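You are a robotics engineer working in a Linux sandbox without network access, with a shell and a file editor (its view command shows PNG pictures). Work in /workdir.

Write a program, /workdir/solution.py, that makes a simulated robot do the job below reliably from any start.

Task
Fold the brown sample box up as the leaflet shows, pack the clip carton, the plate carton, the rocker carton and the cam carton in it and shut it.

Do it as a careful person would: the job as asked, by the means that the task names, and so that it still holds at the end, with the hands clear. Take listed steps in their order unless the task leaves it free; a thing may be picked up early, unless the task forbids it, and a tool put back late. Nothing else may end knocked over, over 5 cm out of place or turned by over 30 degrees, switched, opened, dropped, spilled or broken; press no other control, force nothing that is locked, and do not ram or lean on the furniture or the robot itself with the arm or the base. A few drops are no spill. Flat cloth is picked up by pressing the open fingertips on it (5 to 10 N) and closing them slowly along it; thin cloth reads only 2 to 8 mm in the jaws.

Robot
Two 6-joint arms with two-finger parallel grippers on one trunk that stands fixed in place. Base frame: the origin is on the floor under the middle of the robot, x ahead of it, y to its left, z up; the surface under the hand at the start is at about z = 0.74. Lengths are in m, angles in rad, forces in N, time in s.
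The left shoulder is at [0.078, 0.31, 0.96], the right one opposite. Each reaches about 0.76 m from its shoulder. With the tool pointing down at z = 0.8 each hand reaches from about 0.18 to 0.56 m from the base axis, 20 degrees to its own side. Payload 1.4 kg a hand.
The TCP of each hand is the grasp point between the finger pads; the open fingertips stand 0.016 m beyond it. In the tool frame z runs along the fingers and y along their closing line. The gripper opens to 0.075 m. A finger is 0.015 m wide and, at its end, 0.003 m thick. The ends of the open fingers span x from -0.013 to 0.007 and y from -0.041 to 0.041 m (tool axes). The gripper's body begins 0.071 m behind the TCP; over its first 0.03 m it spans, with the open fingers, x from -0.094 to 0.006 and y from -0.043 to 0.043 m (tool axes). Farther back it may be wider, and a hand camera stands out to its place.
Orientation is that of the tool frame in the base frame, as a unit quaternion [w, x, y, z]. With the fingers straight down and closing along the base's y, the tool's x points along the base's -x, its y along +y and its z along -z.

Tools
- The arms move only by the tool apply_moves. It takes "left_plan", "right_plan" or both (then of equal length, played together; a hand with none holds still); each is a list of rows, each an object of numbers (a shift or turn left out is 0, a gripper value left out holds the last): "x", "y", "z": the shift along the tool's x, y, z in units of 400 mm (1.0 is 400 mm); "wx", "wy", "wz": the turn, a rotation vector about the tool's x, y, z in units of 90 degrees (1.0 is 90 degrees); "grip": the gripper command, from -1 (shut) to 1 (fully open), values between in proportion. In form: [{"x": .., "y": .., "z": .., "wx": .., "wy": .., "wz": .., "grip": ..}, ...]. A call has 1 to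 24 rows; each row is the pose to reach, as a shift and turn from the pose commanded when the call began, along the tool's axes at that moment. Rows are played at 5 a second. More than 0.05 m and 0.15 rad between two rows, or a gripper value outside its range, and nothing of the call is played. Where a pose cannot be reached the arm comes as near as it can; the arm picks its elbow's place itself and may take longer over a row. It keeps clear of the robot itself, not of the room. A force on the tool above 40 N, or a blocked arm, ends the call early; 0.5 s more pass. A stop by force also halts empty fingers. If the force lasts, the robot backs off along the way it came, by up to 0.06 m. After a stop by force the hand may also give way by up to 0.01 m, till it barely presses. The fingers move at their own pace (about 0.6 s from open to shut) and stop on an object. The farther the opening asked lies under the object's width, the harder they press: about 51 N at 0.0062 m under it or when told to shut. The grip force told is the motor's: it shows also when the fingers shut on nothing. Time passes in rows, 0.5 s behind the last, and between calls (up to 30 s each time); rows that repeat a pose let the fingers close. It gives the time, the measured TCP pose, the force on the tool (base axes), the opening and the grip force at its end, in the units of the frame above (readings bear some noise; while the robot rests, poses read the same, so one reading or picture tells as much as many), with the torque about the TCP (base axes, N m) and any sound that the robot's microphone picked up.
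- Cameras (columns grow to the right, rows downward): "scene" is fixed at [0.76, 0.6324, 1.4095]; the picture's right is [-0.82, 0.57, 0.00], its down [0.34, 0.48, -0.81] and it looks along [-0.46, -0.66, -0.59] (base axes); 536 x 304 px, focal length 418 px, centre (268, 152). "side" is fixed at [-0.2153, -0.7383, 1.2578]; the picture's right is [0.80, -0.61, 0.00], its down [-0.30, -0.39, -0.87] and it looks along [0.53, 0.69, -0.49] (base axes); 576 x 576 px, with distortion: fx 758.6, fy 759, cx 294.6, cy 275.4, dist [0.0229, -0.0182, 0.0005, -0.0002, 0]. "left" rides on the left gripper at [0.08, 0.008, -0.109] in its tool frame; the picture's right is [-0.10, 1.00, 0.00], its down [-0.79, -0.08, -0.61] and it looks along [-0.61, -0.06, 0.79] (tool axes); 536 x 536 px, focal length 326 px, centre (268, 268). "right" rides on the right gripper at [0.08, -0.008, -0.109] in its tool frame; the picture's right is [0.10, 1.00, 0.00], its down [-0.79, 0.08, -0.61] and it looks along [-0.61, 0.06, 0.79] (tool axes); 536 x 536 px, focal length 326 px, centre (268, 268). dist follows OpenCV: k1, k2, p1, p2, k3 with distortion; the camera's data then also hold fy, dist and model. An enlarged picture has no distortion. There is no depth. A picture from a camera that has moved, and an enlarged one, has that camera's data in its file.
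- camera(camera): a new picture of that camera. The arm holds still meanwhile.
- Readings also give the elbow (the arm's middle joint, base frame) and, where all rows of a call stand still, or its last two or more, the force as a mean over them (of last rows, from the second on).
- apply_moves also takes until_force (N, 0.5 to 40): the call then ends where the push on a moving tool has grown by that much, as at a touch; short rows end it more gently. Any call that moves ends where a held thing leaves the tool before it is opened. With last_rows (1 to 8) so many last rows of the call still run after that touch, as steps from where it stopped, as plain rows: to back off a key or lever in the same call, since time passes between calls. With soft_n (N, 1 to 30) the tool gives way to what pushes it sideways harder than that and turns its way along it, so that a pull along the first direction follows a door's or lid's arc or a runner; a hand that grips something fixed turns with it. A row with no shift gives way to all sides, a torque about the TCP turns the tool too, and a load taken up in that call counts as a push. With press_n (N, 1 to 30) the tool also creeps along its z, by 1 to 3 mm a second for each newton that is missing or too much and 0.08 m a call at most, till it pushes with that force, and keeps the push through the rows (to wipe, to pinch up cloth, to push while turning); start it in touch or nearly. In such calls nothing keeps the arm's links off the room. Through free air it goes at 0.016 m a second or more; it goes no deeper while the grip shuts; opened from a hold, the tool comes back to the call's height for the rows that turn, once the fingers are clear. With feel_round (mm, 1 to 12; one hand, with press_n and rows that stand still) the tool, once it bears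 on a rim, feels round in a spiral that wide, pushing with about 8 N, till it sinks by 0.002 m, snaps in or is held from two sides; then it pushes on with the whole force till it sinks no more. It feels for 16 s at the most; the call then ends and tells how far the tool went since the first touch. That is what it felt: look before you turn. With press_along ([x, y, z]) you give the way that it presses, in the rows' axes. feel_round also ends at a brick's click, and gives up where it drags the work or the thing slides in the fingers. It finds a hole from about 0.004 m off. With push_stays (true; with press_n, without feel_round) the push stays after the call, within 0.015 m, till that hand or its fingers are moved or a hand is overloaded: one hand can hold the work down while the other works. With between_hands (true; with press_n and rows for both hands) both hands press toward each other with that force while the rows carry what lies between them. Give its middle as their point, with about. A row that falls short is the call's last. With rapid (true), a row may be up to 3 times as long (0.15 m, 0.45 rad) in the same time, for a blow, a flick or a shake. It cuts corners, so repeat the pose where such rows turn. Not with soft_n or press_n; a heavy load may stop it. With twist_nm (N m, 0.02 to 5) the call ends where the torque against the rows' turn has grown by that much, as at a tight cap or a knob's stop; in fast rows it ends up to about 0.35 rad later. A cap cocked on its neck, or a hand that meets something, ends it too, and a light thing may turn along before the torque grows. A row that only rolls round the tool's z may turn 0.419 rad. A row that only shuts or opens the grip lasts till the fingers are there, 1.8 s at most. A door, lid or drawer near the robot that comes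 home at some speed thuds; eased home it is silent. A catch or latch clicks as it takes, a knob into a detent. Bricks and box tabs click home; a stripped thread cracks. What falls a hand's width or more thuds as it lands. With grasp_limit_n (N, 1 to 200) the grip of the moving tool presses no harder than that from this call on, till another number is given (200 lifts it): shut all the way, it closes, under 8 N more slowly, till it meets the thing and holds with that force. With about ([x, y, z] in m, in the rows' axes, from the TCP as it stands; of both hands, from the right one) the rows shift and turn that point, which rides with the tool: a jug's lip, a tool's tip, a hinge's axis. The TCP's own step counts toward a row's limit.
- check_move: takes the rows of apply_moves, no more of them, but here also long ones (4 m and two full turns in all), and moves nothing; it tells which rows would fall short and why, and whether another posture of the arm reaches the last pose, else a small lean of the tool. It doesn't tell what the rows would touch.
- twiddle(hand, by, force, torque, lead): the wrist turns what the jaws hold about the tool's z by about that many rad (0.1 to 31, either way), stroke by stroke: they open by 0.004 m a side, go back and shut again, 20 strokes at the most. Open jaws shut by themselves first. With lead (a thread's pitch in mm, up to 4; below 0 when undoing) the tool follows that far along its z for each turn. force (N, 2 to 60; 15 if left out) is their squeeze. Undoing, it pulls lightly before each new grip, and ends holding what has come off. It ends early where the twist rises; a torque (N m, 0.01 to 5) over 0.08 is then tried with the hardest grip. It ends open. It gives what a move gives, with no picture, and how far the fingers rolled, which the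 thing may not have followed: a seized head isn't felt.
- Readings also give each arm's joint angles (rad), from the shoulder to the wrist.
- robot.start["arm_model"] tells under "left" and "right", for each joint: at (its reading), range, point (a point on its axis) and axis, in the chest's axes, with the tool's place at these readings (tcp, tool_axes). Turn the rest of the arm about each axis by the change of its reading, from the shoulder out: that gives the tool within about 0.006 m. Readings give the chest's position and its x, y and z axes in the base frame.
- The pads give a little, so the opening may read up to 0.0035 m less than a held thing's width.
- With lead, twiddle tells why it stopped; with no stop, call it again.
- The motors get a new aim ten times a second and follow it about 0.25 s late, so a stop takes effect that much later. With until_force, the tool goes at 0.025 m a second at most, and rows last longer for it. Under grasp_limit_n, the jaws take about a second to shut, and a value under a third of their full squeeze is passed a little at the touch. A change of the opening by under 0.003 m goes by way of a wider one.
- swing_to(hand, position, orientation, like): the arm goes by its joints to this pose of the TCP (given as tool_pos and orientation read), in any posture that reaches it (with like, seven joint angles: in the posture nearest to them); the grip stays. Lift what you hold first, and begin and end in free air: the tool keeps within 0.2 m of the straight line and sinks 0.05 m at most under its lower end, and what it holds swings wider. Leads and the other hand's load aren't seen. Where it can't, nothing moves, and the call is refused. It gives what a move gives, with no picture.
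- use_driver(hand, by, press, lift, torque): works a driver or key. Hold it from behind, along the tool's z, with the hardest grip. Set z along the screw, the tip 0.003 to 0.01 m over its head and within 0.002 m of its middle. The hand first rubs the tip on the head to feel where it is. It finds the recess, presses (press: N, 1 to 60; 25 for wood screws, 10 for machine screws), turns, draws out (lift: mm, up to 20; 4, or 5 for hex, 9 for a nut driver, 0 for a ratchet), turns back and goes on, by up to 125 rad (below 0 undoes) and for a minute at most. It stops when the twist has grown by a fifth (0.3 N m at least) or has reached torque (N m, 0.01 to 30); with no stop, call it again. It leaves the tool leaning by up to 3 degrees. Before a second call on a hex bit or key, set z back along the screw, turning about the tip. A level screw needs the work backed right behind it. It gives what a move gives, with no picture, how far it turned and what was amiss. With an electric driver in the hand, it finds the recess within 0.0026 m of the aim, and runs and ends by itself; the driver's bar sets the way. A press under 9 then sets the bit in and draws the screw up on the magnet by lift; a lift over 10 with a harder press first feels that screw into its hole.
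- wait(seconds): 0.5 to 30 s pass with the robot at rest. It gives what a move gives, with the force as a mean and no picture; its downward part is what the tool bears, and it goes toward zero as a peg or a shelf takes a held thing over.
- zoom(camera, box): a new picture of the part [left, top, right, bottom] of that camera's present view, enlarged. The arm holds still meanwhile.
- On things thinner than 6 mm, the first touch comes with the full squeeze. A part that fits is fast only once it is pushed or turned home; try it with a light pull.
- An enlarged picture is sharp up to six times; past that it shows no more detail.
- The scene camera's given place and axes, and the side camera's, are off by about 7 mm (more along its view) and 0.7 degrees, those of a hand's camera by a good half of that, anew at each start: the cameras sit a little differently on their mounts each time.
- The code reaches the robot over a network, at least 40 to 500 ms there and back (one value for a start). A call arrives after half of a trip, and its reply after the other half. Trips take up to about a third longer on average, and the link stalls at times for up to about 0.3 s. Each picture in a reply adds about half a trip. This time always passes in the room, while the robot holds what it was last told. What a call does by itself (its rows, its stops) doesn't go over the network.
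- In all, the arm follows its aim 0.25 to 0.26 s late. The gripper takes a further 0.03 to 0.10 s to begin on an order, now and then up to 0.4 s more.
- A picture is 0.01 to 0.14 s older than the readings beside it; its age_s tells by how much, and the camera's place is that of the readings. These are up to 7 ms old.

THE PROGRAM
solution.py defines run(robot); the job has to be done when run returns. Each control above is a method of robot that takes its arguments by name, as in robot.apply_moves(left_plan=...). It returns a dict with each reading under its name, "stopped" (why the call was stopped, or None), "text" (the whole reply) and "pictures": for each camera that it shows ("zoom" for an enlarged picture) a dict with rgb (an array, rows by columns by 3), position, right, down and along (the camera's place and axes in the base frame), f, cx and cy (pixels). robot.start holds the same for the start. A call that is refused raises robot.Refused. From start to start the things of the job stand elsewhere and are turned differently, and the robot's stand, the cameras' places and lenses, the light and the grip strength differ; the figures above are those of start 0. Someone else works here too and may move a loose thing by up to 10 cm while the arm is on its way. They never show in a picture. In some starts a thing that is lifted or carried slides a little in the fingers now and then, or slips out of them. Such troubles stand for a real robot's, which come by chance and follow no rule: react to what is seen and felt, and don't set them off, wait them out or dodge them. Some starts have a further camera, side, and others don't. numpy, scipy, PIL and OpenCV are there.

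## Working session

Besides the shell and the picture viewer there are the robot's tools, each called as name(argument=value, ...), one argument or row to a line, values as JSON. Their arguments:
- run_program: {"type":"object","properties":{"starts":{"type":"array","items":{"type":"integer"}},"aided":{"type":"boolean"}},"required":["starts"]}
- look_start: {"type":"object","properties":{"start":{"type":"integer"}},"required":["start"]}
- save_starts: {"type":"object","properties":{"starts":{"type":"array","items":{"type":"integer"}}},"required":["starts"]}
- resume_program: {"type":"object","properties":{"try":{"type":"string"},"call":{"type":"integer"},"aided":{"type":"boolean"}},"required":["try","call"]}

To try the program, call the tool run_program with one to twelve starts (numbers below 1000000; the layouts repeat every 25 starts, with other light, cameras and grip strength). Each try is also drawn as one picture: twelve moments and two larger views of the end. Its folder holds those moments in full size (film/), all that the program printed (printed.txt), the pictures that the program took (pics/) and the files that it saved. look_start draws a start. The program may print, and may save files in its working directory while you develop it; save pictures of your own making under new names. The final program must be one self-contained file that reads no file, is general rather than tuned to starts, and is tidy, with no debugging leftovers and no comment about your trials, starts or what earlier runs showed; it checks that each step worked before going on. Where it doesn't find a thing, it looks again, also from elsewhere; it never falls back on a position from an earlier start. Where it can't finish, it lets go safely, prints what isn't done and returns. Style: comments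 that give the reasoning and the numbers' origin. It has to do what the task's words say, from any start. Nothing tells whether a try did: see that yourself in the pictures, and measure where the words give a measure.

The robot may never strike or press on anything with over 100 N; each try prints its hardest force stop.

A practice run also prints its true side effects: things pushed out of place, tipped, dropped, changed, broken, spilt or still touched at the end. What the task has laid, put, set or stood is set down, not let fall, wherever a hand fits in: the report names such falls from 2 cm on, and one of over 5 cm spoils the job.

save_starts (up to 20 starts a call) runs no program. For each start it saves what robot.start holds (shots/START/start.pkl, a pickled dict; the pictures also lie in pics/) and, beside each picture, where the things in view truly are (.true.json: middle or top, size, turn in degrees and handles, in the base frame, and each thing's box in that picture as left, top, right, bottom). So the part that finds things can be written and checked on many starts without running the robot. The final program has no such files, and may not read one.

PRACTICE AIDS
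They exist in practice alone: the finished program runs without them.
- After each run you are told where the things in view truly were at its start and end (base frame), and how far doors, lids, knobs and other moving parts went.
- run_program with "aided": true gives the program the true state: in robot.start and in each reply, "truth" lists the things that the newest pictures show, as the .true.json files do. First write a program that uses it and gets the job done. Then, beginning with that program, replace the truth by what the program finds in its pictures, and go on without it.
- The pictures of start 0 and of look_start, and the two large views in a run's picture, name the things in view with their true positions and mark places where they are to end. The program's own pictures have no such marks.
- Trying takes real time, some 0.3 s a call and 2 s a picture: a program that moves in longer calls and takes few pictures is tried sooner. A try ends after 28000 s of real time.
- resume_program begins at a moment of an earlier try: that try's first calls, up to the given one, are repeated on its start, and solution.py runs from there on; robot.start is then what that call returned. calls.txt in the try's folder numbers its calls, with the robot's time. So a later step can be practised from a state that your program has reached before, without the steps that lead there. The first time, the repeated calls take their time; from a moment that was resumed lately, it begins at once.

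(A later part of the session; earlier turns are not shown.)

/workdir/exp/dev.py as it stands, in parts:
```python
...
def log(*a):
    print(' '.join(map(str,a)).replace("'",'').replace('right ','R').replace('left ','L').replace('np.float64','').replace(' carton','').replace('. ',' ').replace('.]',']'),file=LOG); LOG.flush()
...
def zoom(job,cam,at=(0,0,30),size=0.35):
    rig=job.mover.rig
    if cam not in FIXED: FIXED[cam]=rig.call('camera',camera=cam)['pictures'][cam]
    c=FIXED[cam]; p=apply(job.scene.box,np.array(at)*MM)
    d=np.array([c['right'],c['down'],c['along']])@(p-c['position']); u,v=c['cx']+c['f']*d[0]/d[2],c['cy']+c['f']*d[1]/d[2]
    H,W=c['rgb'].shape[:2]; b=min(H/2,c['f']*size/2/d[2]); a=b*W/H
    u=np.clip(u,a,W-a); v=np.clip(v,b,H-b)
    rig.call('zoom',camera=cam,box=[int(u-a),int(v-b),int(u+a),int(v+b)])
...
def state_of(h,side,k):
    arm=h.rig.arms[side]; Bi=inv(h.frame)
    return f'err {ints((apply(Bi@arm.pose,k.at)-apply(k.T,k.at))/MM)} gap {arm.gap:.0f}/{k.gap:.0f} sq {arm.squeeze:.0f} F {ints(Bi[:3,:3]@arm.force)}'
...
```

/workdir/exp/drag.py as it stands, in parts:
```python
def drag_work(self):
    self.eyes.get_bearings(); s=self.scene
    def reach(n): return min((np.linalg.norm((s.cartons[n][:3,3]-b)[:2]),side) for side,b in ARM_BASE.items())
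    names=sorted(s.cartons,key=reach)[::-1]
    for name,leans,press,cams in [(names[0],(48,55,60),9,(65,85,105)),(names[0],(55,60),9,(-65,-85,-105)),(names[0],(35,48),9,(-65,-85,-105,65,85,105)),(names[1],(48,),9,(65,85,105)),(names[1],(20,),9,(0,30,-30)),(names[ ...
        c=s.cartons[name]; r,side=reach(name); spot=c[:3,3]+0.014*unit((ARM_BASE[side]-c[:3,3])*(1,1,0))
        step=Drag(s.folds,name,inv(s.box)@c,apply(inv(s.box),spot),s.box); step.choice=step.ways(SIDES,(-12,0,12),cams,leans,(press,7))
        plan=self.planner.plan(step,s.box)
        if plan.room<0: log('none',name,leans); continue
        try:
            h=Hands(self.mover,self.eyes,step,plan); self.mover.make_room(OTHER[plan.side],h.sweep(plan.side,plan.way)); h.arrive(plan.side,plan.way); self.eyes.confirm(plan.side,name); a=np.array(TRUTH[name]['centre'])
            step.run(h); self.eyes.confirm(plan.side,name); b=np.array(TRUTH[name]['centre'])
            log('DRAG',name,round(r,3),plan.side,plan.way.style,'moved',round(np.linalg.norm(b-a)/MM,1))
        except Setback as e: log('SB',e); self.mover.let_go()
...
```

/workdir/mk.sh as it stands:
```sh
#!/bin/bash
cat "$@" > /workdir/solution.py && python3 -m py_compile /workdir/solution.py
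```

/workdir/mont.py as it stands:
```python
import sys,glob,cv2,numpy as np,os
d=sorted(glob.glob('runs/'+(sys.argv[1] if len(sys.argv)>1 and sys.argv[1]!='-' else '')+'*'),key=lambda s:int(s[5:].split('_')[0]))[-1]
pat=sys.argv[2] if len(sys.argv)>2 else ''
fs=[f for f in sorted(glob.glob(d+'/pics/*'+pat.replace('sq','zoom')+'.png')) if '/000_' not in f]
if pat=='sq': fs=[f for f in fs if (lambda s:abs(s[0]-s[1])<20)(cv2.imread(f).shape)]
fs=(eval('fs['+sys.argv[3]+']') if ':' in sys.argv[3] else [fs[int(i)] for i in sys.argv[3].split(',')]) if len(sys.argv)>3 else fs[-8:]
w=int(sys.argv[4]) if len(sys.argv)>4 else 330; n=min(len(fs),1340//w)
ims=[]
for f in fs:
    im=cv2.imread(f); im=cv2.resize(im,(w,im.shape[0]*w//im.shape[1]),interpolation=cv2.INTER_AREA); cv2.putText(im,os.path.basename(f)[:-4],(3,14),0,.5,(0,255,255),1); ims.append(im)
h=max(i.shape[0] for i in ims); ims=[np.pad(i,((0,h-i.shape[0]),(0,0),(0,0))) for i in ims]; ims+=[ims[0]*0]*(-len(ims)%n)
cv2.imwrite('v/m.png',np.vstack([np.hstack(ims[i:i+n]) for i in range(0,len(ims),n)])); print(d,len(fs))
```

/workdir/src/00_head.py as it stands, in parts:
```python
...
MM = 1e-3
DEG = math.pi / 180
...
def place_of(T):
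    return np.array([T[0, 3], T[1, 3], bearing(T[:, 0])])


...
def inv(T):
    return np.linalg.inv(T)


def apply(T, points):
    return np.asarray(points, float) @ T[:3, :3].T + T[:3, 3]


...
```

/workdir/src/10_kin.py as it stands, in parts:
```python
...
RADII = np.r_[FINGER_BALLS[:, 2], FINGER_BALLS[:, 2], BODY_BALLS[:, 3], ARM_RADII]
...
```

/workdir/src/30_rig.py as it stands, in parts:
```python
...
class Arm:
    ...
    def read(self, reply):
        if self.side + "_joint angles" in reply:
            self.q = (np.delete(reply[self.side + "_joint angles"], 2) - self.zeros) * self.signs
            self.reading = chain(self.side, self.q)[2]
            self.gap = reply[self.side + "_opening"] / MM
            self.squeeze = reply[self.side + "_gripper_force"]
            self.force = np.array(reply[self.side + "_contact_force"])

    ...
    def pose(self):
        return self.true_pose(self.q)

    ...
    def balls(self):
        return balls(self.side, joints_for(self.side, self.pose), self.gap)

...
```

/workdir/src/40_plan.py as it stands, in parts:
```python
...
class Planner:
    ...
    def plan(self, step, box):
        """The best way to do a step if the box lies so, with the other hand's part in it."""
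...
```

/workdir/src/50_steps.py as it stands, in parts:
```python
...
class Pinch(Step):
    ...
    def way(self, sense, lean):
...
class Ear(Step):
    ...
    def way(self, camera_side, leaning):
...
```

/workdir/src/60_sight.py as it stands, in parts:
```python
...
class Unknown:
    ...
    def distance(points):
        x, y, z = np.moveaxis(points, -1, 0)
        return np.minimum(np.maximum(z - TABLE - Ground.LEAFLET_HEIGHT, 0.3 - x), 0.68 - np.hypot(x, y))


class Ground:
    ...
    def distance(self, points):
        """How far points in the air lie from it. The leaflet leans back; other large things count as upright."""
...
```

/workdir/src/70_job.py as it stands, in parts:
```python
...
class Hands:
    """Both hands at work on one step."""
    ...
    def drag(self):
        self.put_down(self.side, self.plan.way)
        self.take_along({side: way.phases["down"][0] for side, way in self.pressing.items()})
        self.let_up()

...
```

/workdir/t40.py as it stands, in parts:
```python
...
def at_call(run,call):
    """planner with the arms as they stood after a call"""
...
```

run_program(
  starts=[196,166,185,221],
  aided=true,
)

```text
start 196: the program ran to its end; ended at 217 s after 132 calls; force stops 0; side effects: none; picture: runs/071_start196/film.png
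truly, at the start (base frame, m): brown sample box middle [0.385, -0.226, 0.741], turned -164.0 degrees; clip carton middle [0.357, 0.204, 0.75], turned 143.0 degrees; brown sample box inside top [0.386, -0.228, 0.743], turned -164.0 degrees; plate carton middle [0.367, 0.078, 0.75], turned 55.0 degrees; rocker carton middle [0.68, 0.02, 0.75], turned -153.0 degrees; cam carton middle [0.472, 0.021, 0.75], turned 135.0 degrees; cap nut middle [0.365, 0.41, 0.748], turned -90.0 degrees; cap nut middle [0.365, 0.35, 0.748], turned -90.0 degrees; brown sample box right front ear middle [0.262, -0.155, 0.741], turned to -0.0 degrees (shut 90.0, open 0.0); brown sample box front wall middle [0.358, -0.13, 0.741], turned to -0.0 degrees (shut 90.0, open 0.0); brown sample box wall top middle [0.351, -0.106, 0.741], turned to 0.0 degrees (shut 90.0, open 0.0); lamp lens middle [0.43, 0.41, 0.746], turned -90.0 degrees; brown sample box inner wall middle [0.344, -0.081, 0.741], turned to 0.0 degrees (shut 90.0, open 0.0); brown sample box right side middle [0.29, -0.253, 0.741], turned to 0.0 degrees (shut 90.0, open 0.0); dimmer knob middle [0.43, 0.35, 0.747], turned -90.0 degrees; module grid middle [0.37, 0.58, 0.744], turned -89.0 degrees
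truly, at the end (base frame, m): brown sample box middle [0.385, -0.226, 0.741], turned -164.0 degrees; clip carton middle [0.344, 0.206, 0.75], turned 143.0 degrees; brown sample box inside top [0.386, -0.228, 0.743], turned -164.0 degrees; plate carton middle [0.362, 0.086, 0.761], turned 63.0 degrees; rocker carton middle [0.648, 0.04, 0.75], turned -152.0 degrees; cam carton middle [0.461, 0.03, 0.75], turned 135.0 degrees; cap nut middle [0.365, 0.35, 0.748], turned -90.0 degrees; dimmer knob middle [0.43, 0.35, 0.747], turned -90.0 degrees; rocker middle [0.505, 0.303, 0.747], turned -84.0 degrees; cap nut middle [0.365, 0.41, 0.748], turned -90.0 degrees; brown sample box right front ear middle [0.262, -0.155, 0.741], turned to -0.0 degrees (shut 90.0, open 0.0); lamp lens middle [0.43, 0.41, 0.746], turned -90.0 degrees; brown sample box wall top middle [0.351, -0.106, 0.741], turned to 0.0 degrees (shut 90.0, open 0.0); brown sample box front wall middle [0.358, -0.13, 0.741], turned to -0.0 degrees (shut 90.0, open 0.0); rocker middle [0.505, 0.359, 0.747], turned -94.0 degrees; brown sample box inner wall middle [0.344, -0.081, 0.741], turned to 0.0 degrees (shut 90.0, open 0.0)
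truly, parts that move: brown sample box right front ear turns from 90 (shut) to 0 (open) degrees: -0 at the start, -0 to -0 on the way, -0 at the end; brown sample box front wall turns from 90 (shut) to 0 (open) degrees: -0 at the start, -0 to -0 on the way, -0 at the end; brown sample box wall top turns from 90 (shut) to 0 (open) degrees: 0 at the start, 0 to 0 on the way, 0 at the end; brown sample box inner wall turns from 90 (shut) to 0 (open) degrees: 0 at the start, 0 to 0 on the way, 0 at the end; brown sample box right side turns from 90 (shut) to 0 (open) degrees: 0 at the start, 0 to 0 on the way, 0 at the end; brown sample box left side turns from 90 (shut) to 0 (open) degrees: 0 at the start, 0 to 0 on the way, 0 at the end; brown sample box back wall turns from 90 (shut) to 0 (open) degrees: -0 at the start, -0 to -0 on the way, -0 at the end; brown sample box left back ear turns from 90 (shut) to 0 (open) degrees: 0 at the start, 0 to 0 on the way, 0 at the end

start 166: the program ran to its end; ended at 200 s after 135 calls; force stops 0; side effects: none; picture: runs/071_start166/film.png
truly, at the start (base frame, m): brown sample box middle [0.306, -0.087, 0.741], turned 120.0 degrees; clip carton middle [0.566, 0.257, 0.75], turned 39.0 degrees; brown sample box inside top [0.305, -0.088, 0.743], turned 120.0 degrees; plate carton middle [0.496, 0.146, 0.75], turned 88.0 degrees; rocker carton middle [0.654, -0.031, 0.75], turned 163.0 degrees; cam carton middle [0.387, 0.129, 0.75], turned 162.0 degrees; brown sample box right front ear middle [0.345, 0.05, 0.741], turned to -0.0 degrees (shut 90.0, open 0.0); brown sample box back wall middle [0.221, -0.137, 0.741], turned to -0.0 degrees (shut 90.0, open 0.0); brown sample box right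 side middle [0.256, -0.001, 0.741], turned to 0.0 degrees (shut 90.0, open 0.0); brown sample box right back ear middle [0.171, -0.051, 0.741], turned to 0.0 degrees (shut 90.0, open 0.0); brown sample box left side middle [0.356, -0.173, 0.741], turned to 0.0 degrees (shut 90.0, open 0.0); brown sample box left back ear middle [0.271, -0.222, 0.741], turned to 0.0 degrees (shut 90.0, open 0.0); brown sample box front wall middle [0.392, -0.037, 0.741], turned to -0.0 degrees (shut 90.0, open 0.0); brown sample box lid middle [0.139, -0.184, 0.741], turned to 0.0 degrees (shut 90.0, open 0.0); brown sample box inner wall middle [0.437, -0.011, 0.741], turned to 0.0 degrees (shut 90.0, open 0.0); brown sample box wall top middle [0.415, -0.024, 0.741], turned to -0.0 degrees (shut 90.0, open 0.0)
truly, at the end (base frame, m): brown sample box middle [0.306, -0.087, 0.741], turned 120.0 degrees; clip carton middle [0.55, 0.259, 0.75], turned 39.0 degrees; brown sample box inside top [0.305, -0.088, 0.743], turned 120.0 degrees; plate carton middle [0.495, 0.146, 0.75], turned 88.0 degrees; rocker carton middle [0.634, -0.045, 0.75], turned 163.0 degrees; cam carton middle [0.377, 0.136, 0.75], turned 162.0 degrees; brown sample box right front ear middle [0.345, 0.05, 0.741], turned to -0.0 degrees (shut 90.0, open 0.0); brown sample box inner wall middle [0.437, -0.011, 0.741], turned to 0.0 degrees (shut 90.0, open 0.0); brown sample box wall top middle [0.415, -0.024, 0.741], turned to -0.0 degrees (shut 90.0, open 0.0); brown sample box right side middle [0.256, -0.001, 0.741], turned to 0.0 degrees (shut 90.0, open 0.0); brown sample box front wall middle [0.392, -0.037, 0.741], turned to -0.0 degrees (shut 90.0, open 0.0); brown sample box right back ear middle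 [0.171, -0.051, 0.741], turned to 0.0 degrees (shut 90.0, open 0.0); brown sample box left front ear middle [0.444, -0.122, 0.741], turned to -0.0 degrees (shut 90.0, open 0.0); cap nut middle [0.612, 0.308, 0.748], turned -135.0 degrees; rocker middle [0.677, 0.175, 0.747], turned -129.0 degrees; dimmer knob middle [0.658, 0.262, 0.747], turned -135.0 degrees
truly, parts that move: brown sample box right front ear turns from 90 (shut) to 0 (open) degrees: -0 at the start, -0 to -0 on the way, -0 at the end; brown sample box back wall turns from 90 (shut) to 0 (open) degrees: -0 at the start, -0 to -0 on the way, -0 at the end; brown sample box right side turns from 90 (shut) to 0 (open) degrees: 0 at the start, 0 to 0 on the way, 0 at the end; brown sample box right back ear turns from 90 (shut) to 0 (open) degrees: 0 at the start, 0 to 0 on the way, 0 at the end; brown sample box left side turns from 90 (shut) to 0 (open) degrees: 0 at the start, 0 to 0 on the way, 0 at the end; brown sample box left back ear turns from 90 (shut) to 0 (open) degrees: 0 at the start, 0 to 0 on the way, 0 at the end; brown sample box front wall turns from 90 (shut) to 0 (open) degrees: -0 at the start, -0 to -0 on the way, -0 at the end; brown sample box lid turns from 90 (shut) to 0 (open) degrees: 0 at the start, 0 to 0 on the way, 0 at the end

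start 185: the program ran to its end; ended at 193 s after 126 calls; force stops 0; side effects: none; picture: runs/071_start185/film.png
truly, at the start (base frame, m): brown sample box middle [0.292, -0.084, 0.741], turned 133.0 degrees; clip carton middle [0.547, 0.169, 0.75], turned -62.0 degrees; brown sample box inside top [0.291, -0.086, 0.743], turned 133.0 degrees; plate carton middle [0.689, 0.069, 0.75], turned -47.0 degrees; rocker carton middle [0.417, 0.129, 0.75], turned -44.0 degrees; cam carton middle [0.523, -0.07, 0.75], turned -24.0 degrees; brown sample box left side middle [0.36, -0.157, 0.741], turned to 0.0 degrees (shut 90.0, open 0.0); brown sample box back wall middle [0.219, -0.152, 0.741], turned to -0.0 degrees (shut 90.0, open 0.0); brown sample box left back ear middle [0.287, -0.224, 0.741], turned to 0.0 degrees (shut 90.0, open 0.0); brown sample box front wall middle [0.365, -0.017, 0.741], turned to -0.0 degrees (shut 90.0, open 0.0); brown sample box left front ear middle [0.434, -0.088, 0.741], turned to -0.0 degrees (shut 90.0, open 0.0); brown sample box right side middle [0.225, -0.012, 0.741], turned to 0.0 degrees (shut 90.0, open 0.0); brown sample box wall top middle [0.384, 0.001, 0.741], turned to -0.0 degrees (shut 90.0, open 0.0); brown sample box right back ear middle [0.153, -0.079, 0.741], turned to 0.0 degrees (shut 90.0, open 0.0); brown sample box inner wall middle [0.403, 0.018, 0.741], turned to 0.0 degrees (shut 90.0, open 0.0); brown sample box lid middle [0.151, -0.216, 0.741], turned to 0.0 degrees (shut 90.0, open 0.0)
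truly, at the end (base frame, m): brown sample box middle [0.292, -0.084, 0.741], turned 133.0 degrees; clip carton middle [0.547, 0.17, 0.75], turned -62.0 degrees; brown sample box inside top [0.291, -0.086, 0.743], turned 133.0 degrees; plate carton middle [0.677, 0.075, 0.75], turned -47.0 degrees; rocker carton middle [0.409, 0.133, 0.75], turned -44.0 degrees; cam carton middle [0.512, -0.075, 0.75], turned -25.0 degrees; brown sample box inner wall middle [0.403, 0.018, 0.741], turned to 0.0 degrees (shut 90.0, open 0.0); brown sample box right front ear middle [0.3, 0.057, 0.741], turned to -0.0 degrees (shut 90.0, open 0.0); brown sample box wall top middle [0.384, 0.001, 0.741], turned to -0.0 degrees (shut 90.0, open 0.0); brown sample box front wall middle [0.365, -0.017, 0.741], turned to -0.0 degrees (shut 90.0, open 0.0); brown sample box left front ear middle [0.434, -0.088, 0.741], turned to -0.0 degrees (shut 90.0, open 0.0); brown sample box right side middle [0.225, -0.012, 0.741], turned to 0.0 degrees (shut 90.0, open 0.0); brown sample box left side middle [0.36, -0.157, 0.741], turned to 0.0 degrees (shut 90.0, open 0.0); rocker middle [0.713, 0.211, 0.747], turned -129.0 degrees; cap nut middle [0.647, 0.343, 0.748], turned -135.0 degrees; dimmer knob middle [0.693, 0.297, 0.747], turned -135.0 degrees
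truly, parts that move: brown sample box left side turns from 90 (shut) to 0 (open) degrees: 0 at the start, 0 to 0 on the way, 0 at the end; brown sample box back wall turns from 90 (shut) to 0 (open) degrees: -0 at the start, -0 to -0 on the way, -0 at the end; brown sample box left back ear turns from 90 (shut) to 0 (open) degrees: 0 at the start, 0 to 0 on the way, 0 at the end; brown sample box front wall turns from 90 (shut) to 0 (open) degrees: -0 at the start, -0 to -0 on the way, -0 at the end; brown sample box left front ear turns from 90 (shut) to 0 (open) degrees: -0 at the start, -0 to -0 on the way, -0 at the end; brown sample box right side turns from 90 (shut) to 0 (open) degrees: 0 at the start, 0 to 0 on the way, 0 at the end; brown sample box wall top turns from 90 (shut) to 0 (open) degrees: -0 at the start, -0 to -0 on the way, -0 at the end; brown sample box right back ear turns from 90 (shut) to 0 (open) degrees: 0 at the start, 0 to 0 on the way, 0 at the end

start 221: the program ran to its end; ended at 223 s after 118 calls; force stops 0; side effects: none; picture: runs/071_start221/film.png
truly, at the start (base frame, m): brown sample box middle [0.385, -0.226, 0.741], turned -164.0 degrees; clip carton middle [0.357, 0.204, 0.75], turned 143.0 degrees; brown sample box inside top [0.386, -0.228, 0.743], turned -164.0 degrees; plate carton middle [0.367, 0.078, 0.75], turned 55.0 degrees; rocker carton middle [0.68, 0.02, 0.75], turned -153.0 degrees; cam carton middle [0.472, 0.021, 0.75], turned 135.0 degrees; brown sample box right front ear middle [0.262, -0.155, 0.741], turned to -0.0 degrees (shut 90.0, open 0.0); brown sample box front wall middle [0.358, -0.13, 0.741], turned to -0.0 degrees (shut 90.0, open 0.0); brown sample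 box right side middle [0.29, -0.253, 0.741], turned to 0.0 degrees (shut 90.0, open 0.0); brown sample box wall top middle [0.351, -0.106, 0.741], turned to 0.0 degrees (shut 90.0, open 0.0); brown sample box inner wall middle [0.344, -0.081, 0.741], turned to 0.0 degrees (shut 90.0, open 0.0); brown sample box left front ear middle [0.452, -0.101, 0.741], turned to -0.0 degrees (shut 90.0, open 0.0); brown sample box right back ear middle [0.317, -0.348, 0.741], turned to 0.0 degrees (shut 90.0, open 0.0); brown sample box left side middle [0.48, -0.199, 0.741], turned to 0.0 degrees (shut 90.0, open 0.0); brown sample box back wall middle [0.412, -0.321, 0.741], turned to -0.0 degrees (shut 90.0, open 0.0); cap nut middle [0.365, 0.35, 0.748], turned -90.0 degrees
truly, at the end (base frame, m): brown sample box middle [0.385, -0.226, 0.741], turned -164.0 degrees; clip carton middle [0.344, 0.206, 0.75], turned 143.0 degrees; brown sample box inside top [0.386, -0.228, 0.743], turned -164.0 degrees; plate carton middle [0.358, 0.086, 0.75], turned 56.0 degrees; rocker carton middle [0.67, 0.026, 0.75], turned -152.0 degrees; cam carton middle [0.464, 0.029, 0.75], turned 135.0 degrees; cap nut middle [0.365, 0.35, 0.748], turned -90.0 degrees; dimmer knob middle [0.43, 0.35, 0.747], turned -90.0 degrees; rocker middle [0.505, 0.303, 0.747], turned -84.0 degrees; cap nut middle [0.365, 0.41, 0.748], turned -90.0 degrees; brown sample box right front ear middle [0.262, -0.155, 0.741], turned to -0.0 degrees (shut 90.0, open 0.0); lamp lens middle [0.43, 0.41, 0.746], turned -90.0 degrees; rocker middle [0.505, 0.359, 0.747], turned -94.0 degrees; brown sample box wall top middle [0.351, -0.106, 0.741], turned to 0.0 degrees (shut 90.0, open 0.0); brown sample box front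 wall middle [0.358, -0.13, 0.741], turned to -0.0 degrees (shut 90.0, open 0.0); brown sample box inner wall middle [0.344, -0.081, 0.741], turned to 0.0 degrees (shut 90.0, open 0.0)
truly, parts that move: brown sample box right front ear turns from 90 (shut) to 0 (open) degrees: -0 at the start, -0 to -0 on the way, -0 at the end; brown sample box front wall turns from 90 (shut) to 0 (open) degrees: -0 at the start, -0 to -0 on the way, -0 at the end; brown sample box right side turns from 90 (shut) to 0 (open) degrees: 0 at the start, 0 to 0 on the way, 0 at the end; brown sample box wall top turns from 90 (shut) to 0 (open) degrees: 0 at the start, 0 to 0 on the way, 0 at the end; brown sample box inner wall turns from 90 (shut) to 0 (open) degrees: 0 at the start, 0 to 0 on the way, 0 at the end; brown sample box left front ear turns from 90 (shut) to 0 (open) degrees: -0 at the start, -0 to -0 on the way, -0 at the end; brown sample box right back ear turns from 90 (shut) to 0 (open) degrees: 0 at the start, 0 to 0 on the way, 0 at the end; brown sample box left side turns from 90 (shut) to 0 (open) degrees: 0 at the start, 0 to 0 on the way, 0 at the end
```

```bash
cd /workdir && grep -E "DRAG|none|SB|Error" runs/071*/log.txt | cut -c10-120
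```

```text
start166/log.txt:DRAG rocker 0.653 R(left, 12, 105, 60, 9) moved 13.6
start166/log.txt:DRAG rocker 0.638 R(left, 0, -65, 60, 7) moved 10.0
start166/log.txt:DRAG rocker 0.628 R(left, 12, 105, 48, 9) moved 1.0
start166/log.txt:DRAG clip 0.511 L(left, -12, 65, 48, 9) moved 1.0
start166/log.txt:DRAG clip 0.504 L(right, -12, 0, 20, 9) moved 15.1
start166/log.txt:DRAG plate 0.462 L(left, -12, 65, 48, 9) moved 1.0
start166/log.txt:DRAG cam 0.369 R(right, -12, 65, 20, 9) moved 12.2
start185/log.txt:DRAG plate 0.669 L(left, -12, 65, 48, 7) moved 1.0
start185/log.txt:SB stopped in row 7 (Lhand): the arm was blocked (hand on something outside); the commanded po
start185/log.txt:DRAG plate 0.674 L(left, -12, 65, 48, 7) moved 1.0
start185/log.txt:DRAG cam 0.516 R(left, 12, 65, 48, 9) moved 1.0
start185/log.txt:DRAG cam 0.521 R(right, -12, 0, 20, 9) moved 11.2
start185/log.txt:DRAG clip 0.505 L(left, -12, 65, 48, 9) moved 1.0
start185/log.txt:DRAG rocker 0.397 R(right, -12, 85, 20, 9) moved 8.9
start196/log.txt:DRAG rocker 0.687 L(right, 0, 65, 60, 7) moved 11.7
start196/log.txt:DRAG rocker 0.67 L(left, 12, -65, 55, 7) moved 12.8
start196/log.txt:SB stopped in row 8 (Lhand): the arm was blocked (hand on something outside); the commanded po
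start196/log.txt:DRAG cam 0.499 R(left, 12, 85, 48, 9) moved 0.0
start196/log.txt:DRAG cam 0.5 R(right, -12, 0, 20, 9) moved 14.2
start196/log.txt:DRAG plate 0.381 R(left, 12, 85, 48, 9) moved 14.5
start196/log.txt:DRAG clip 0.312 L(left, -12, 65, 20, 9) moved 13.2
start221/log.txt:DRAG rocker 0.682 L(right, -12, 65, 48, 7) moved 0.0
start221/log.txt:SB stopped in row 7 (Lhand): the arm was blocked (hand on something outside); the commanded po
start221/log.txt:DRAG rocker 0.68 L(right, -12, 65, 48, 7) moved 1.0
start221/log.txt:DRAG cam 0.498 R(left, 12, 65, 48, 9) moved 0.0
start221/log.txt:DRAG cam 0.503 R(right, -12, 30, 20, 9) moved 11.3
start221/log.txt:DRAG plate 0.38 R(left, 12, 105, 48, 9) moved 12.0
start221/log.txt:DRAG clip 0.311 L(left, -12, 65, 20, 9) moved 13.2
```

```bash
cd /workdir && grep -B1 -A12 "blocked" runs/071_start221/texts.txt | grep -E "stopped|left_(tool_pos|contact|joint)" | cut -c1-160; python3 - <<'E'
import re
s=open('/workdir/exp/drag.py').read()
s=re.sub(r'for name,leans,press,cams in \[.*\]:','for name,leans,press,cams in [(names[1+i%2],(l,),9,c) for i,(l,c) in enumerate(itertools.product((38,42,45,48,52,55,58),((65,85,105),(-65,-85,-105))))]:',s)
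s=s.replace("spot=c[:3,3]+0.014*","spot=c[:3,3]+0.011*")
s+='''
_ta=Hands.take_along
def ta(self,downs):
    _ta(self,downs); k=downs[self.side]; a=self.rig.arms[self.side]
    log('   ',state_of(self,self.side,k),'lean',round(math.acos(-a.pose[2,2])/DEG))
    if self.plan.way.style[3] in (48,55): zoom(JOB[0],'scene',self.step.source[:3,3]/MM+20*Z,0.13)
Hands.take_along=ta
'''
open('/workdir/exp/drag.py','w').write(s)
E
./mk.sh src/*.py exp/dev.py exp/drag.py
```

```text
stopped in row 7 (left hand): the arm was blocked (hand on something outside); the commanded pose is now the measured one
left_tool_pos: [0.653, 0.0132, 0.7896]
left_contact_force: [-1.5, 1.3, 1.6]
left_joint angles: [0.581, 1.183, 0.0, 1.159, -0.206, 1.897, -0.883]
```

run_program(
  starts=[179,185],
  aided=true,
)

```text
start 179: the program ran to its end; ended at 295 s after 191 calls; force stops 0; side effects: none; picture: runs/072_start179/film.png
truly, at the start (base frame, m): brown sample box middle [0.409, -0.086, 0.741], turned 156.0 degrees; clip carton middle [0.741, -0.04, 0.75], turned 171.0 degrees; brown sample box inside top [0.409, -0.088, 0.743], turned 156.0 degrees; plate carton middle [0.606, 0.015, 0.75], turned 131.0 degrees; rocker carton middle [0.612, -0.086, 0.75], turned -23.0 degrees; cam carton middle [0.654, 0.162, 0.75], turned -26.0 degrees; brown sample box back wall middle [0.369, -0.177, 0.741], turned to -0.0 degrees (shut 90.0, open 0.0); brown sample box right front ear middle [0.361, 0.047, 0.741], turned to -0.0 degrees (shut 90.0, open 0.0); brown sample box right back ear middle [0.279, -0.135, 0.741], turned to 0.0 degrees (shut 90.0, open 0.0); brown sample box lid middle [0.33, -0.262, 0.741], turned to 0.0 degrees (shut 90.0, open 0.0);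 brown sample box left back ear middle [0.459, -0.217, 0.741], turned to 0.0 degrees (shut 90.0, open 0.0); brown sample box right lid wing middle [0.247, -0.228, 0.741], turned to 0.0 degrees (shut 90.0, open 0.0); brown sample box left lid wing middle [0.41, -0.302, 0.741], turned to 0.0 degrees (shut 90.0, open 0.0); brown sample box right side middle [0.319, -0.045, 0.741], turned to 0.0 degrees (shut 90.0, open 0.0); brown sample box left side middle [0.5, -0.127, 0.741], turned to 0.0 degrees (shut 90.0, open 0.0); brown sample box wall top middle [0.461, 0.028, 0.741], turned to -0.0 degrees (shut 90.0, open 0.0)
truly, at the end (base frame, m): brown sample box middle [0.404, -0.085, 0.742], turned 157.0 degrees; clip carton middle [0.741, -0.04, 0.75], turned 171.0 degrees; brown sample box inside top [0.404, -0.086, 0.743], turned 157.0 degrees; plate carton middle [0.567, 0.033, 0.75], turned 132.0 degrees; rocker carton middle [0.612, -0.086, 0.75], turned -23.0 degrees; cam carton middle [0.604, 0.185, 0.75], turned -25.0 degrees; cap nut middle [0.718, 0.272, 0.748], turned -135.0 degrees; dimmer knob middle [0.764, 0.226, 0.747], turned -135.0 degrees; rocker middle [0.783, 0.14, 0.747], turned -129.0 degrees; brown sample box inner wall middle [0.463, 0.054, 0.742], turned to -0.0 degrees (shut 90.0, open 0.0); cap nut middle [0.76, 0.315, 0.748], turned -135.0 degrees; brown sample box right back ear middle [0.275, -0.137, 0.742], turned to 0.0 degrees (shut 90.0, open 0.0); brown sample box wall top middle [0.453, 0.031, 0.742], turned to -0.0 degrees (shut 90.0, open 0.0); brown sample box left front ear middle [0.535, -0.029, 0.742], turned to 0.0 degrees (shut 90.0, open 0.0); rocker middle [0.823, 0.18, 0.747], turned -139.0 degrees; lamp lens middle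 [0.806, 0.269, 0.746], turned -135.0 degrees
truly, parts that move: brown sample box back wall turns from 90 (shut) to 0 (open) degrees: -0 at the start, -0 to -0 on the way, -0 at the end; brown sample box right front ear turns from 90 (shut) to 0 (open) degrees: -0 at the start, -0 to -0 on the way, 0 at the end; brown sample box right back ear turns from 90 (shut) to 0 (open) degrees: 0 at the start, 0 to 0 on the way, 0 at the end; brown sample box lid turns from 90 (shut) to 0 (open) degrees: 0 at the start, 0 to 0 on the way, 0 at the end; brown sample box left back ear turns from 90 (shut) to 0 (open) degrees: 0 at the start, 0 to 0 on the way, 0 at the end; brown sample box right lid wing turns from 90 (shut) to 0 (open) degrees: 0 at the start, 0 to 0 on the way, 0 at the end; brown sample box left lid wing turns from 90 (shut) to 0 (open) degrees: 0 at the start, 0 to 0 on the way, 0 at the end; brown sample box right side turns from 90 (shut) to 0 (open) degrees: 0 at the start, 0 to 0 on the way, -0 at the end

start 185: the program ran to its end; ended at 304 s after 201 calls; force stops 0; side effects: none; picture: runs/072_start185/film.png
truly, at the start (base frame, m): brown sample box middle [0.292, -0.084, 0.741], turned 133.0 degrees; clip carton middle [0.547, 0.169, 0.75], turned -62.0 degrees; brown sample box inside top [0.291, -0.086, 0.743], turned 133.0 degrees; plate carton middle [0.689, 0.069, 0.75], turned -47.0 degrees; rocker carton middle [0.417, 0.129, 0.75], turned -44.0 degrees; cam carton middle [0.523, -0.07, 0.75], turned -24.0 degrees; brown sample box left side middle [0.36, -0.157, 0.741], turned to 0.0 degrees (shut 90.0, open 0.0); brown sample box back wall middle [0.219, -0.152, 0.741], turned to -0.0 degrees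 (shut 90.0, open 0.0); brown sample box left back ear middle [0.287, -0.224, 0.741], turned to 0.0 degrees (shut 90.0, open 0.0); brown sample box front wall middle [0.365, -0.017, 0.741], turned to -0.0 degrees (shut 90.0, open 0.0); brown sample box left front ear middle [0.434, -0.088, 0.741], turned to -0.0 degrees (shut 90.0, open 0.0); brown sample box right side middle [0.225, -0.012, 0.741], turned to 0.0 degrees (shut 90.0, open 0.0); brown sample box wall top middle [0.384, 0.001, 0.741], turned to -0.0 degrees (shut 90.0, open 0.0); brown sample box right back ear middle [0.153, -0.079, 0.741], turned to 0.0 degrees (shut 90.0, open 0.0); brown sample box inner wall middle [0.403, 0.018, 0.741], turned to 0.0 degrees (shut 90.0, open 0.0); brown sample box lid middle [0.151, -0.216, 0.741], turned to 0.0 degrees (shut 90.0, open 0.0)
truly, at the end (base frame, m): brown sample box middle [0.285, -0.084, 0.741], turned 133.0 degrees; clip carton middle [0.48, 0.205, 0.75], turned -62.0 degrees; brown sample box inside top [0.284, -0.085, 0.743], turned 133.0 degrees; plate carton middle [0.689, 0.069, 0.75], turned -47.0 degrees; rocker carton middle [0.417, 0.129, 0.75], turned -44.0 degrees; cam carton middle [0.473, -0.106, 0.75], turned -24.0 degrees; brown sample box inner wall middle [0.394, 0.019, 0.742], turned to -0.0 degrees (shut 90.0, open 0.0); brown sample box back wall middle [0.213, -0.152, 0.741], turned to -0.0 degrees (shut 90.0, open 0.0); brown sample box left side middle [0.353, -0.156, 0.741], turned to -0.0 degrees (shut 90.0, open 0.0); brown sample box left back ear middle [0.281, -0.224, 0.742], turned to 0.0 degrees (shut 90.0, open 0.0); brown sample box wall top middle [0.376, 0.002, 0.742], turned to -0.0 degrees (shut 90.0,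 open 0.0); cap nut middle [0.647, 0.343, 0.748], turned -135.0 degrees; brown sample box right front ear middle [0.291, 0.058, 0.742], turned to 0.0 degrees (shut 90.0, open 0.0); rocker middle [0.713, 0.211, 0.747], turned -129.0 degrees; dimmer knob middle [0.693, 0.297, 0.747], turned -135.0 degrees; brown sample box front wall middle [0.357, -0.016, 0.742], turned to 0.0 degrees (shut 90.0, open 0.0)
truly, parts that move: brown sample box left side turns from 90 (shut) to 0 (open) degrees: 0 at the start, 0 to 0 on the way, -0 at the end; brown sample box back wall turns from 90 (shut) to 0 (open) degrees: -0 at the start, -0 to -0 on the way, -0 at the end; brown sample box left back ear turns from 90 (shut) to 0 (open) degrees: 0 at the start, 0 to 0 on the way, 0 at the end; brown sample box front wall turns from 90 (shut) to 0 (open) degrees: -0 at the start, -0 to -0 on the way, 0 at the end; brown sample box left front ear turns from 90 (shut) to 0 (open) degrees: -0 at the start, -0 to -0 on the way, 0 at the end; brown sample box right side turns from 90 (shut) to 0 (open) degrees: 0 at the start, 0 to 0 on the way, -0 at the end; brown sample box wall top turns from 90 (shut) to 0 (open) degrees: -0 at the start, -0 to -0 on the way, -0 at the end; brown sample box right back ear turns from 90 (shut) to 0 (open) degrees: 0 at the start, 0 to 0 on the way, 0 at the end
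```

```bash
cd /workdir && grep -hE "DRAG|none|SB|Error| err " runs/072*/log.txt | cut -c1-120 | paste -s -d' ' | sed 's/moved \([0-9.]*\) /moved \1\n/g' | sed 's/  */ /g'; python3 mont.py 072_start185 zoom 0:4 500
```

```text
 err 3,-1,3 gap 3/4 sq 0 F 3,1,5 lean 39 DRAG plate 0.618 L(left, -12, 65, 38, 7) moved 7.3
 err 3,-3,3 gap 3/4 sq 0 F -6,-1,8 lean 39 DRAG cam 0.615 L(left, 12, -65, 38, 7) moved 6.7
 err 2,1,3 gap 3/4 sq 0 F 3,1,5 lean 42 DRAG plate 0.613 L(left, -12, 65, 42, 7) moved 5.4
 err 2,1,1 gap 3/4 sq 0 F -1,0,9 lean 43 DRAG cam 0.608 L(right, -12, -105, 42, 9) moved 10.8
SB stopped in row 8 (Lhand): the arm was blocked (hand on something outside); the commanded pose is now the measured one err 2,0,2 gap 4/4 sq 0 F -4,0,10 lean 45 DRAG cam 0.596 L(right, -12, -65, 45, 9) moved 8.5
SB stopped in row 8 (Lhand): the arm was blocked (hand on something outside); the commanded pose is now the measured one err 2,2,2 gap 3/4 sq 0 F 7,-2,8 lean 49 DRAG cam 0.589 L(right, -12, -65, 48, 9) moved 0.0
 err 0,2,2 gap 4/4 sq 0 F 1,2,8 lean 52 DRAG plate 0.603 R(left, 12, 105, 52, 9) moved 6.7
 err 3,-1,1 gap 3/4 sq 0 F -3,0,10 lean 52 DRAG cam 0.59 L(right, -12, -65, 52, 9) moved 9.8
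 err 2,1,1 gap 4/4 sq 0 F -1,-3,9 lean 55 DRAG plate 0.596 R(left, 12, 105, 55, 9) moved 7.6
 err 2,-1,1 gap 3/4 sq 0 F 4,0,8 lean 55 DRAG cam 0.579 L(right, 0, -65, 55, 9) moved 9.4
 err 2,0,2 gap 4/4 sq 0 F 2,5,8 lean 58 DRAG plate 0.587 R(left, 12, 65, 58, 9) moved 10.8
 err 1,-2,1 gap 3/4 sq 0 F 1,0,9 lean 58 DRAG cam 0.569 L(right, 0, -65, 58, 9) moved 9.8
 err -2,2,-2 gap 3/4 sq 0 F 0,2,9 lean 38 DRAG cam 0.518 R(left, 12, 65, 38, 9) moved 10.0
 err 3,-3,-4 gap 3/4 sq 0 F 4,1,7 lean 37 DRAG clip 0.505 L(right, -12, -65, 38, 9) moved 10.8
 err 1,1,-2 gap 3/4 sq 0 F 0,-1,9 lean 42 DRAG cam 0.508 R(left, 12, 65, 42, 9) moved 9.4
 err 0,-1,-4 gap 3/4 sq 0 F 3,0,5 lean 42 DRAG clip 0.495 L(right, -12, -65, 42, 9) moved 13.9
 err -1,1,-2 gap 3/4 sq 0 F 0,-2,9 lean 45 DRAG cam 0.498 R(left, 12, 65, 45, 9) moved 7.8
 err -1,-1,-4 gap 3/4 sq 0 F 3,0,8 lean 45 DRAG clip 0.48 L(right, -12, -65, 45, 9) moved 14.8
 err 1,0,-2 gap 3/4 sq 0 F 0,4,6 lean 49 DRAG cam 0.492 R(left, 12, 65, 48, 9) moved 0.0
 err 1,-3,-4 gap 2/4 sq 0 F 2,0,8 lean 47 DRAG clip 0.466 L(right, -12, -65, 48, 9) moved 0.0
 err 0,2,-2 gap 3/4 sq 0 F 0,3,7 lean 52 DRAG cam 0.492 R(left, 12, 65, 52, 9) moved 12.2
 err 1,-2,-5 gap 2/4 sq 0 F -1,0,8 lean 51 DRAG clip 0.464 L(right, -12, -65, 52, 9) moved 12.5
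 err -1,2,-2 gap 3/4 sq 0 F -1,2,7 lean 55 DRAG cam 0.479 R(left, 12, 65, 55, 9) moved 10.8
 err 2,-1,-4 gap 2/4 sq 0 F -1,0,7 lean 54 DRAG clip 0.454 L(right, -12, -65, 55, 9) moved 11.7
 err -1,1,-2 gap 3/4 sq 0 F 0,1,9 lean 58 DRAG cam 0.47 R(left, 12, 65, 58, 9) moved 11.4
 err 2,-1,-4 gap 2/4 sq 0 F 2,-1,6 lean 57 DRAG clip 0.441 L(right, -12, -65, 58, 9) moved 12.5
runs/072_start185 4
```

View /workdir/v/m.png

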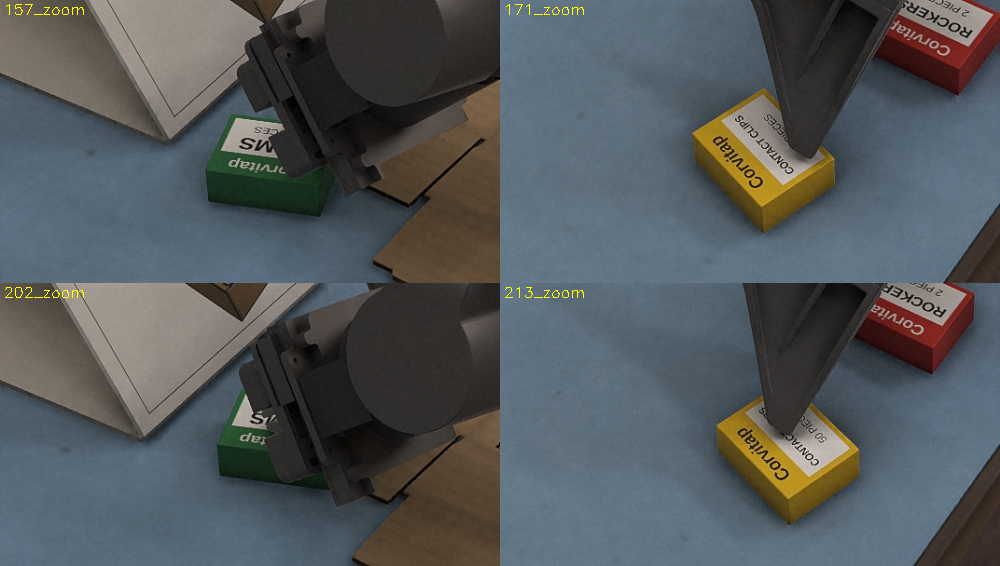

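```bash
cd /workdir && grep -n -B8 -A10 "SETBACK.*\(lift\|over\|near\)" runs/070_start179/log.txt | cut -c1-170 | head -30; grep -n -B2 -A22 "passed its limit" runs/070_start179/texts.txt | grep -E "swing|apply|stopped|right_(tool|contact|joint)|heard" | cut -c1-160 | head -12; grep -c "passed its limit" runs/070*/texts.txt | tr '\n' ' '; grep -h "SETBACK" runs/070*/log.txt runs/069*/log.txt | cut -c1-40 | sed 's/row [0-9]*//' | sort | uniq -c | sort -rn | head -12
```

```text
923:stopped (right hand): the force on the tool passed its limit at 40 N (the readings are from after the stop); the commanded pose is now the measured one
924-75 swing_to time: 124.9
933-right_tool_pos: [0.4805, -0.4555, 0.9984]
935-right_contact_force: [1.8, -0.3, 0.2]
939-right_joint angles: [-0.216, 0.342, 0.0, 1.44, 0.836, 1.801, -0.583]
945-77 swing_to time: 126.6
runs/070_start175/texts.txt:0 runs/070_start178/texts.txt:0 runs/070_start179/texts.txt:1 runs/070_start180/texts.txt:1 runs/070_start181/texts.txt:2 runs/070_start182/texts.txt:0 runs/070_start185/texts.txt:0 runs/070_start189/texts.txt:3 runs/070_start191/texts.txt:2 runs/070_start192/texts.txt:0 runs/070_start196/texts.txt:3 runs/070_start199/texts.txt:1      14   SETBACK grip stopped in  (Rhand):
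      8   SETBACK approach the rocker is gone
      3   SETBACK lift stopped in  (Rhand):
      3   SETBACK lift stopped in  (Lhand):
      3   SETBACK approach the cam is gone
      3   SETBACK approach the box has been move
      2   SETBACK tuck the fingers did not get t
      2   SETBACK raise stopped in  (Lhand)
      2   SETBACK held a hand fell short
      2   SETBACK grip the box has been moved
      2   SETBACK enter a hand fell short
      2   SETBACK approach stopped in  (Lha
```

```bash
cd /workdir && sed -n 1,24p runs/070_start179/log.txt | cut -c1-170; awk '/^7[1-7] /{printf "\n%s %s ",$1,$2} /^(68|69|7[0-8]) /{p=1} /^79 /{p=0} p&&/^(right_tool_pos|right_joint|left_tool_pos)/{printf "%s ",$0}' runs/070_start179/texts.txt | cut -c1-200 | tail -8; grep -h -B7 "SETBACK grip stopped" runs/070*/log.txt runs/069*/log.txt | grep -E "^#|SETBACK" | cut -c1-100 | head -30
```

```text
box 410,-87,-24 {clip: 746,-41,-12, plate: 606,14,130, rocker: 615,-86,-23, cam: 657,162,-22}
#58 Carry plate r13 cam -115 lean 45>-115 x135 | to 330,-500,-45
    above: err -1,1,2 gap 74/74 sq 0 F -5,-6,0 
    down: err 0,1,4 gap 74/74 sq 0 F -5,-6,2 
    grip: err 1,2,4 gap 54/54 sq 22 F -1,0,0 
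    lift: err -2,-3,-10 gap 54/54 sq 22 F -1,-1,-2 
    near: err 1,-3,0 gap 54/54 sq 22 F 0,0,1 
    lower: err -1,-2,-1 gap 54/54 sq 21 F 1,-1,1 
    open: err 0,0,0 gap 60/61 sq 0 F -1,0,0 
    leave: err -1,0,-4 gap 60/61 sq 0 F 1,1,-2 
  => 320,-508,133 {} 
#73 Carry rocker r13 cam -179 lean 45>-179 x180 | to 255,-455,45
  NOTE stopped (Rhand): the force on the tool passed its limit at 40 N (the readings are from after the stop); the commanded pose is now the measured one
  SETBACK approach stopped (Rhand): the force on the tool passed its limit at 40 N (the readings are fro
    look 2: [0.0, 0.03] [0.5 0.7 0.1] []
  => 615,-89,155 {} 
#82 Carry rocker r13 cam 180 lean 45>180 x181 | to 255,-455,45
    above: err 0,1,3 gap 62/62 sq 0 F -3,-3,-1 
    down: err 1,1,6 gap 62/62 sq 0 F 0,2,0 
    grip: err 1,1,4 gap 41/42 sq 21 F 1,2,1 
    lift: err -2,-1,-8 gap 41/42 sq 20 F -1,-2,-1 
    near: err 0,0,0 gap 41/42 sq 20 F -1,1,1 
    lower: err -1,-1,-2 gap 41/42 sq 20 F 0,-1,1 
    open: err 0,0,0 gap 49/49 sq 0 F 0,0,1 
left_tool_pos: [0.3705, 0.141, 0.9419] right_tool_pos: [0.3247, -0.5063, 0.7894] right_joint angles: [-0.922, 0.579, 0.0, 1.969, 0.733, 0.791, -1.679] left_tool_pos: [0.3705, 0.1409, 0.9419] right_too
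71 apply_moves left_tool_pos: [0.3705, 0.141, 0.9419] right_tool_pos: [0.3241, -0.5011, 0.8256] right_joint angles: [-0.915, 0.483, 0.0, 1.95, 0.852, 0.787, -1.672] 
72 swing_to left_tool_pos: [0.3705, 0.141, 0.9419] right_tool_pos: [0.3098, -0.5381, 1.0512] right_joint angles: [-0.648, -0.119, 0.0, 1.747, 1.044, 1.543, -1.491] 
73 camera 
74 swing_to left_tool_pos: [0.3705, 0.1414, 0.942] right_tool_pos: [0.481, -0.4562, 0.9992] right_joint angles: [-0.218, 0.342, 0.0, 1.438, 0.834, 1.801, -0.579] 
75 swing_to left_tool_pos: [0.52, -0.0131, 1.0194] right_tool_pos: [0.4805, -0.4555, 0.9984] right_joint angles: [-0.216, 0.342, 0.0, 1.44, 0.836, 1.801, -0.583] 
76 camera 
77 swing_to left_tool_pos: [0.3271, 0.253, 0.9596] right_tool_pos: [0.4805, -0.455, 0.9985] right_joint angles: [-0.215, 0.342, 0.0, 1.44, 0.836, 1.801, -0.583] left_tool_pos: [0.3272, 0.2535, 0.9596]
#424 Pinch Rlid wing r16 cam 90 lean 2>-180 x-79 | 
  SETBACK grip stopped in row 3 (Rhand): the force on the tool passed its limit at 40 N (the reading
#489 Pinch Llid wing r45 cam 90 lean 2>-0 x79 | 
  SETBACK grip stopped in row 4 (Rhand): the force on the tool passed its limit at 40 N (the reading
#506 Pinch Rlid wing r39 cam -90 lean 2>-180 x-79 | 
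  SETBACK grip stopped in row 3 (Rhand): the force on the tool passed its limit at 40 N (the reading
#520 Pinch Rlid wing r27 cam -90 lean 8>-106 x-79 | 
  SETBACK grip stopped in row 4 (Rhand): the force on the tool passed its limit at 40 N (the reading
#114 Pinch Rside r32 cam -90 lean 0>-180 x-87 | 
  SETBACK grip stopped in row 3 (Rhand): the force on the tool passed its limit at 40 N (the reading
#481 Pinch Rlid wing r39 cam -90 lean 2>-180 x-79 | 
  SETBACK grip stopped in row 2 (Rhand): the force on the tool passed its limit at 40 N (the reading
#425 Pinch Rlid wing r53 cam -90 lean 2>-180 x-79 | 
  SETBACK grip stopped in row 4 (Rhand): the force on the tool passed its limit at 40 N (the reading
#117 Pinch Rside r30 cam -90 lean 0>-180 x-87 | 
  SETBACK grip stopped in row 3 (Rhand): the force on the tool passed its limit at 40 N (the reading
#145 Pinch Rside r40 cam -90 lean 8>-90 x-85 | 
  SETBACK grip stopped in row 3 (Rhand): the force on the tool passed its limit at 40 N (the reading
#475 Pinch Rlid wing r41 cam -90 lean 2>-180 x-79 | 
  SETBACK grip stopped in row 2 (Rhand): the force on the tool passed its limit at 40 N (the reading
#490 Pinch Rlid wing r44 cam -90 lean 8>-106 x-79 | 
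  SETBACK grip stopped in row 2 (Rhand): the force on the tool passed its limit at 40 N (the reading
#157 Pinch Rside r31 cam -90 lean 0>-180 x-68 | 
  SETBACK grip stopped in row 3 (Rhand): the force on the tool passed its limit at 40 N (the reading
#437 Pinch Rlid wing r41 cam -90 lean 2>-180 x-79 | 
  SETBACK grip stopped in row 2 (Rhand): the force on the tool passed its limit at 40 N (the reading
#514 Pinch Llid wing r6 cam -90 lean 2>-0 x79 | 
  SETBACK grip stopped in row 1 (Rhand): the force on the tool passed its limit at 40 N (the reading
```

```bash
cd /workdir && cat > t63.py <<'E'
from t40 import *
P=at_call('070_start179',74); g=P.scene.ground; a=P.arms['right']
print([(place_of(f),l) for f,l in g.leaflets],g.wall,g.to_wall); d=g.distance(a.balls)-RADII; print(d.min(),d.argmin(),a.balls[d.argmin()],(g.wall-a.balls@g.to_wall-RADII).min(), apply(inv(g.leaflets[0][0]),a.balls[[0,14,36]]))
E
python3 t63.py; grep -h -A14 "^74 swing" runs/070_start179/texts.txt | grep -E "swing|right_(contact|wrist)"; grep -l "swing_to stopped\|^stopped (" runs/06[5-9]*/texts.txt runs/07*/texts.txt
```

```text
[(array([  0.531,  -0.267, -50.   ]), np.float64(0.42313338279619567))] 0.7990306627407989 [ 0.707 -0.707  0.   ]
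0.02324351746008005 15 [ 0.498 -0.484  1.01 ] 0.10201905486014373 [[ 0.09  -0.154  0.236]
 [ 0.142 -0.177  0.266]
 [ 0.022 -0.253  0.345]]
74 swing_to time: 123.5
right_contact_force: [2.0, -0.8, 1.9]
right_wrist_torque: [0.05, 0.01, -0.04]
runs/068_start125/texts.txt
runs/068_start128/texts.txt
runs/069_start150/texts.txt
runs/070_start179/texts.txt
```

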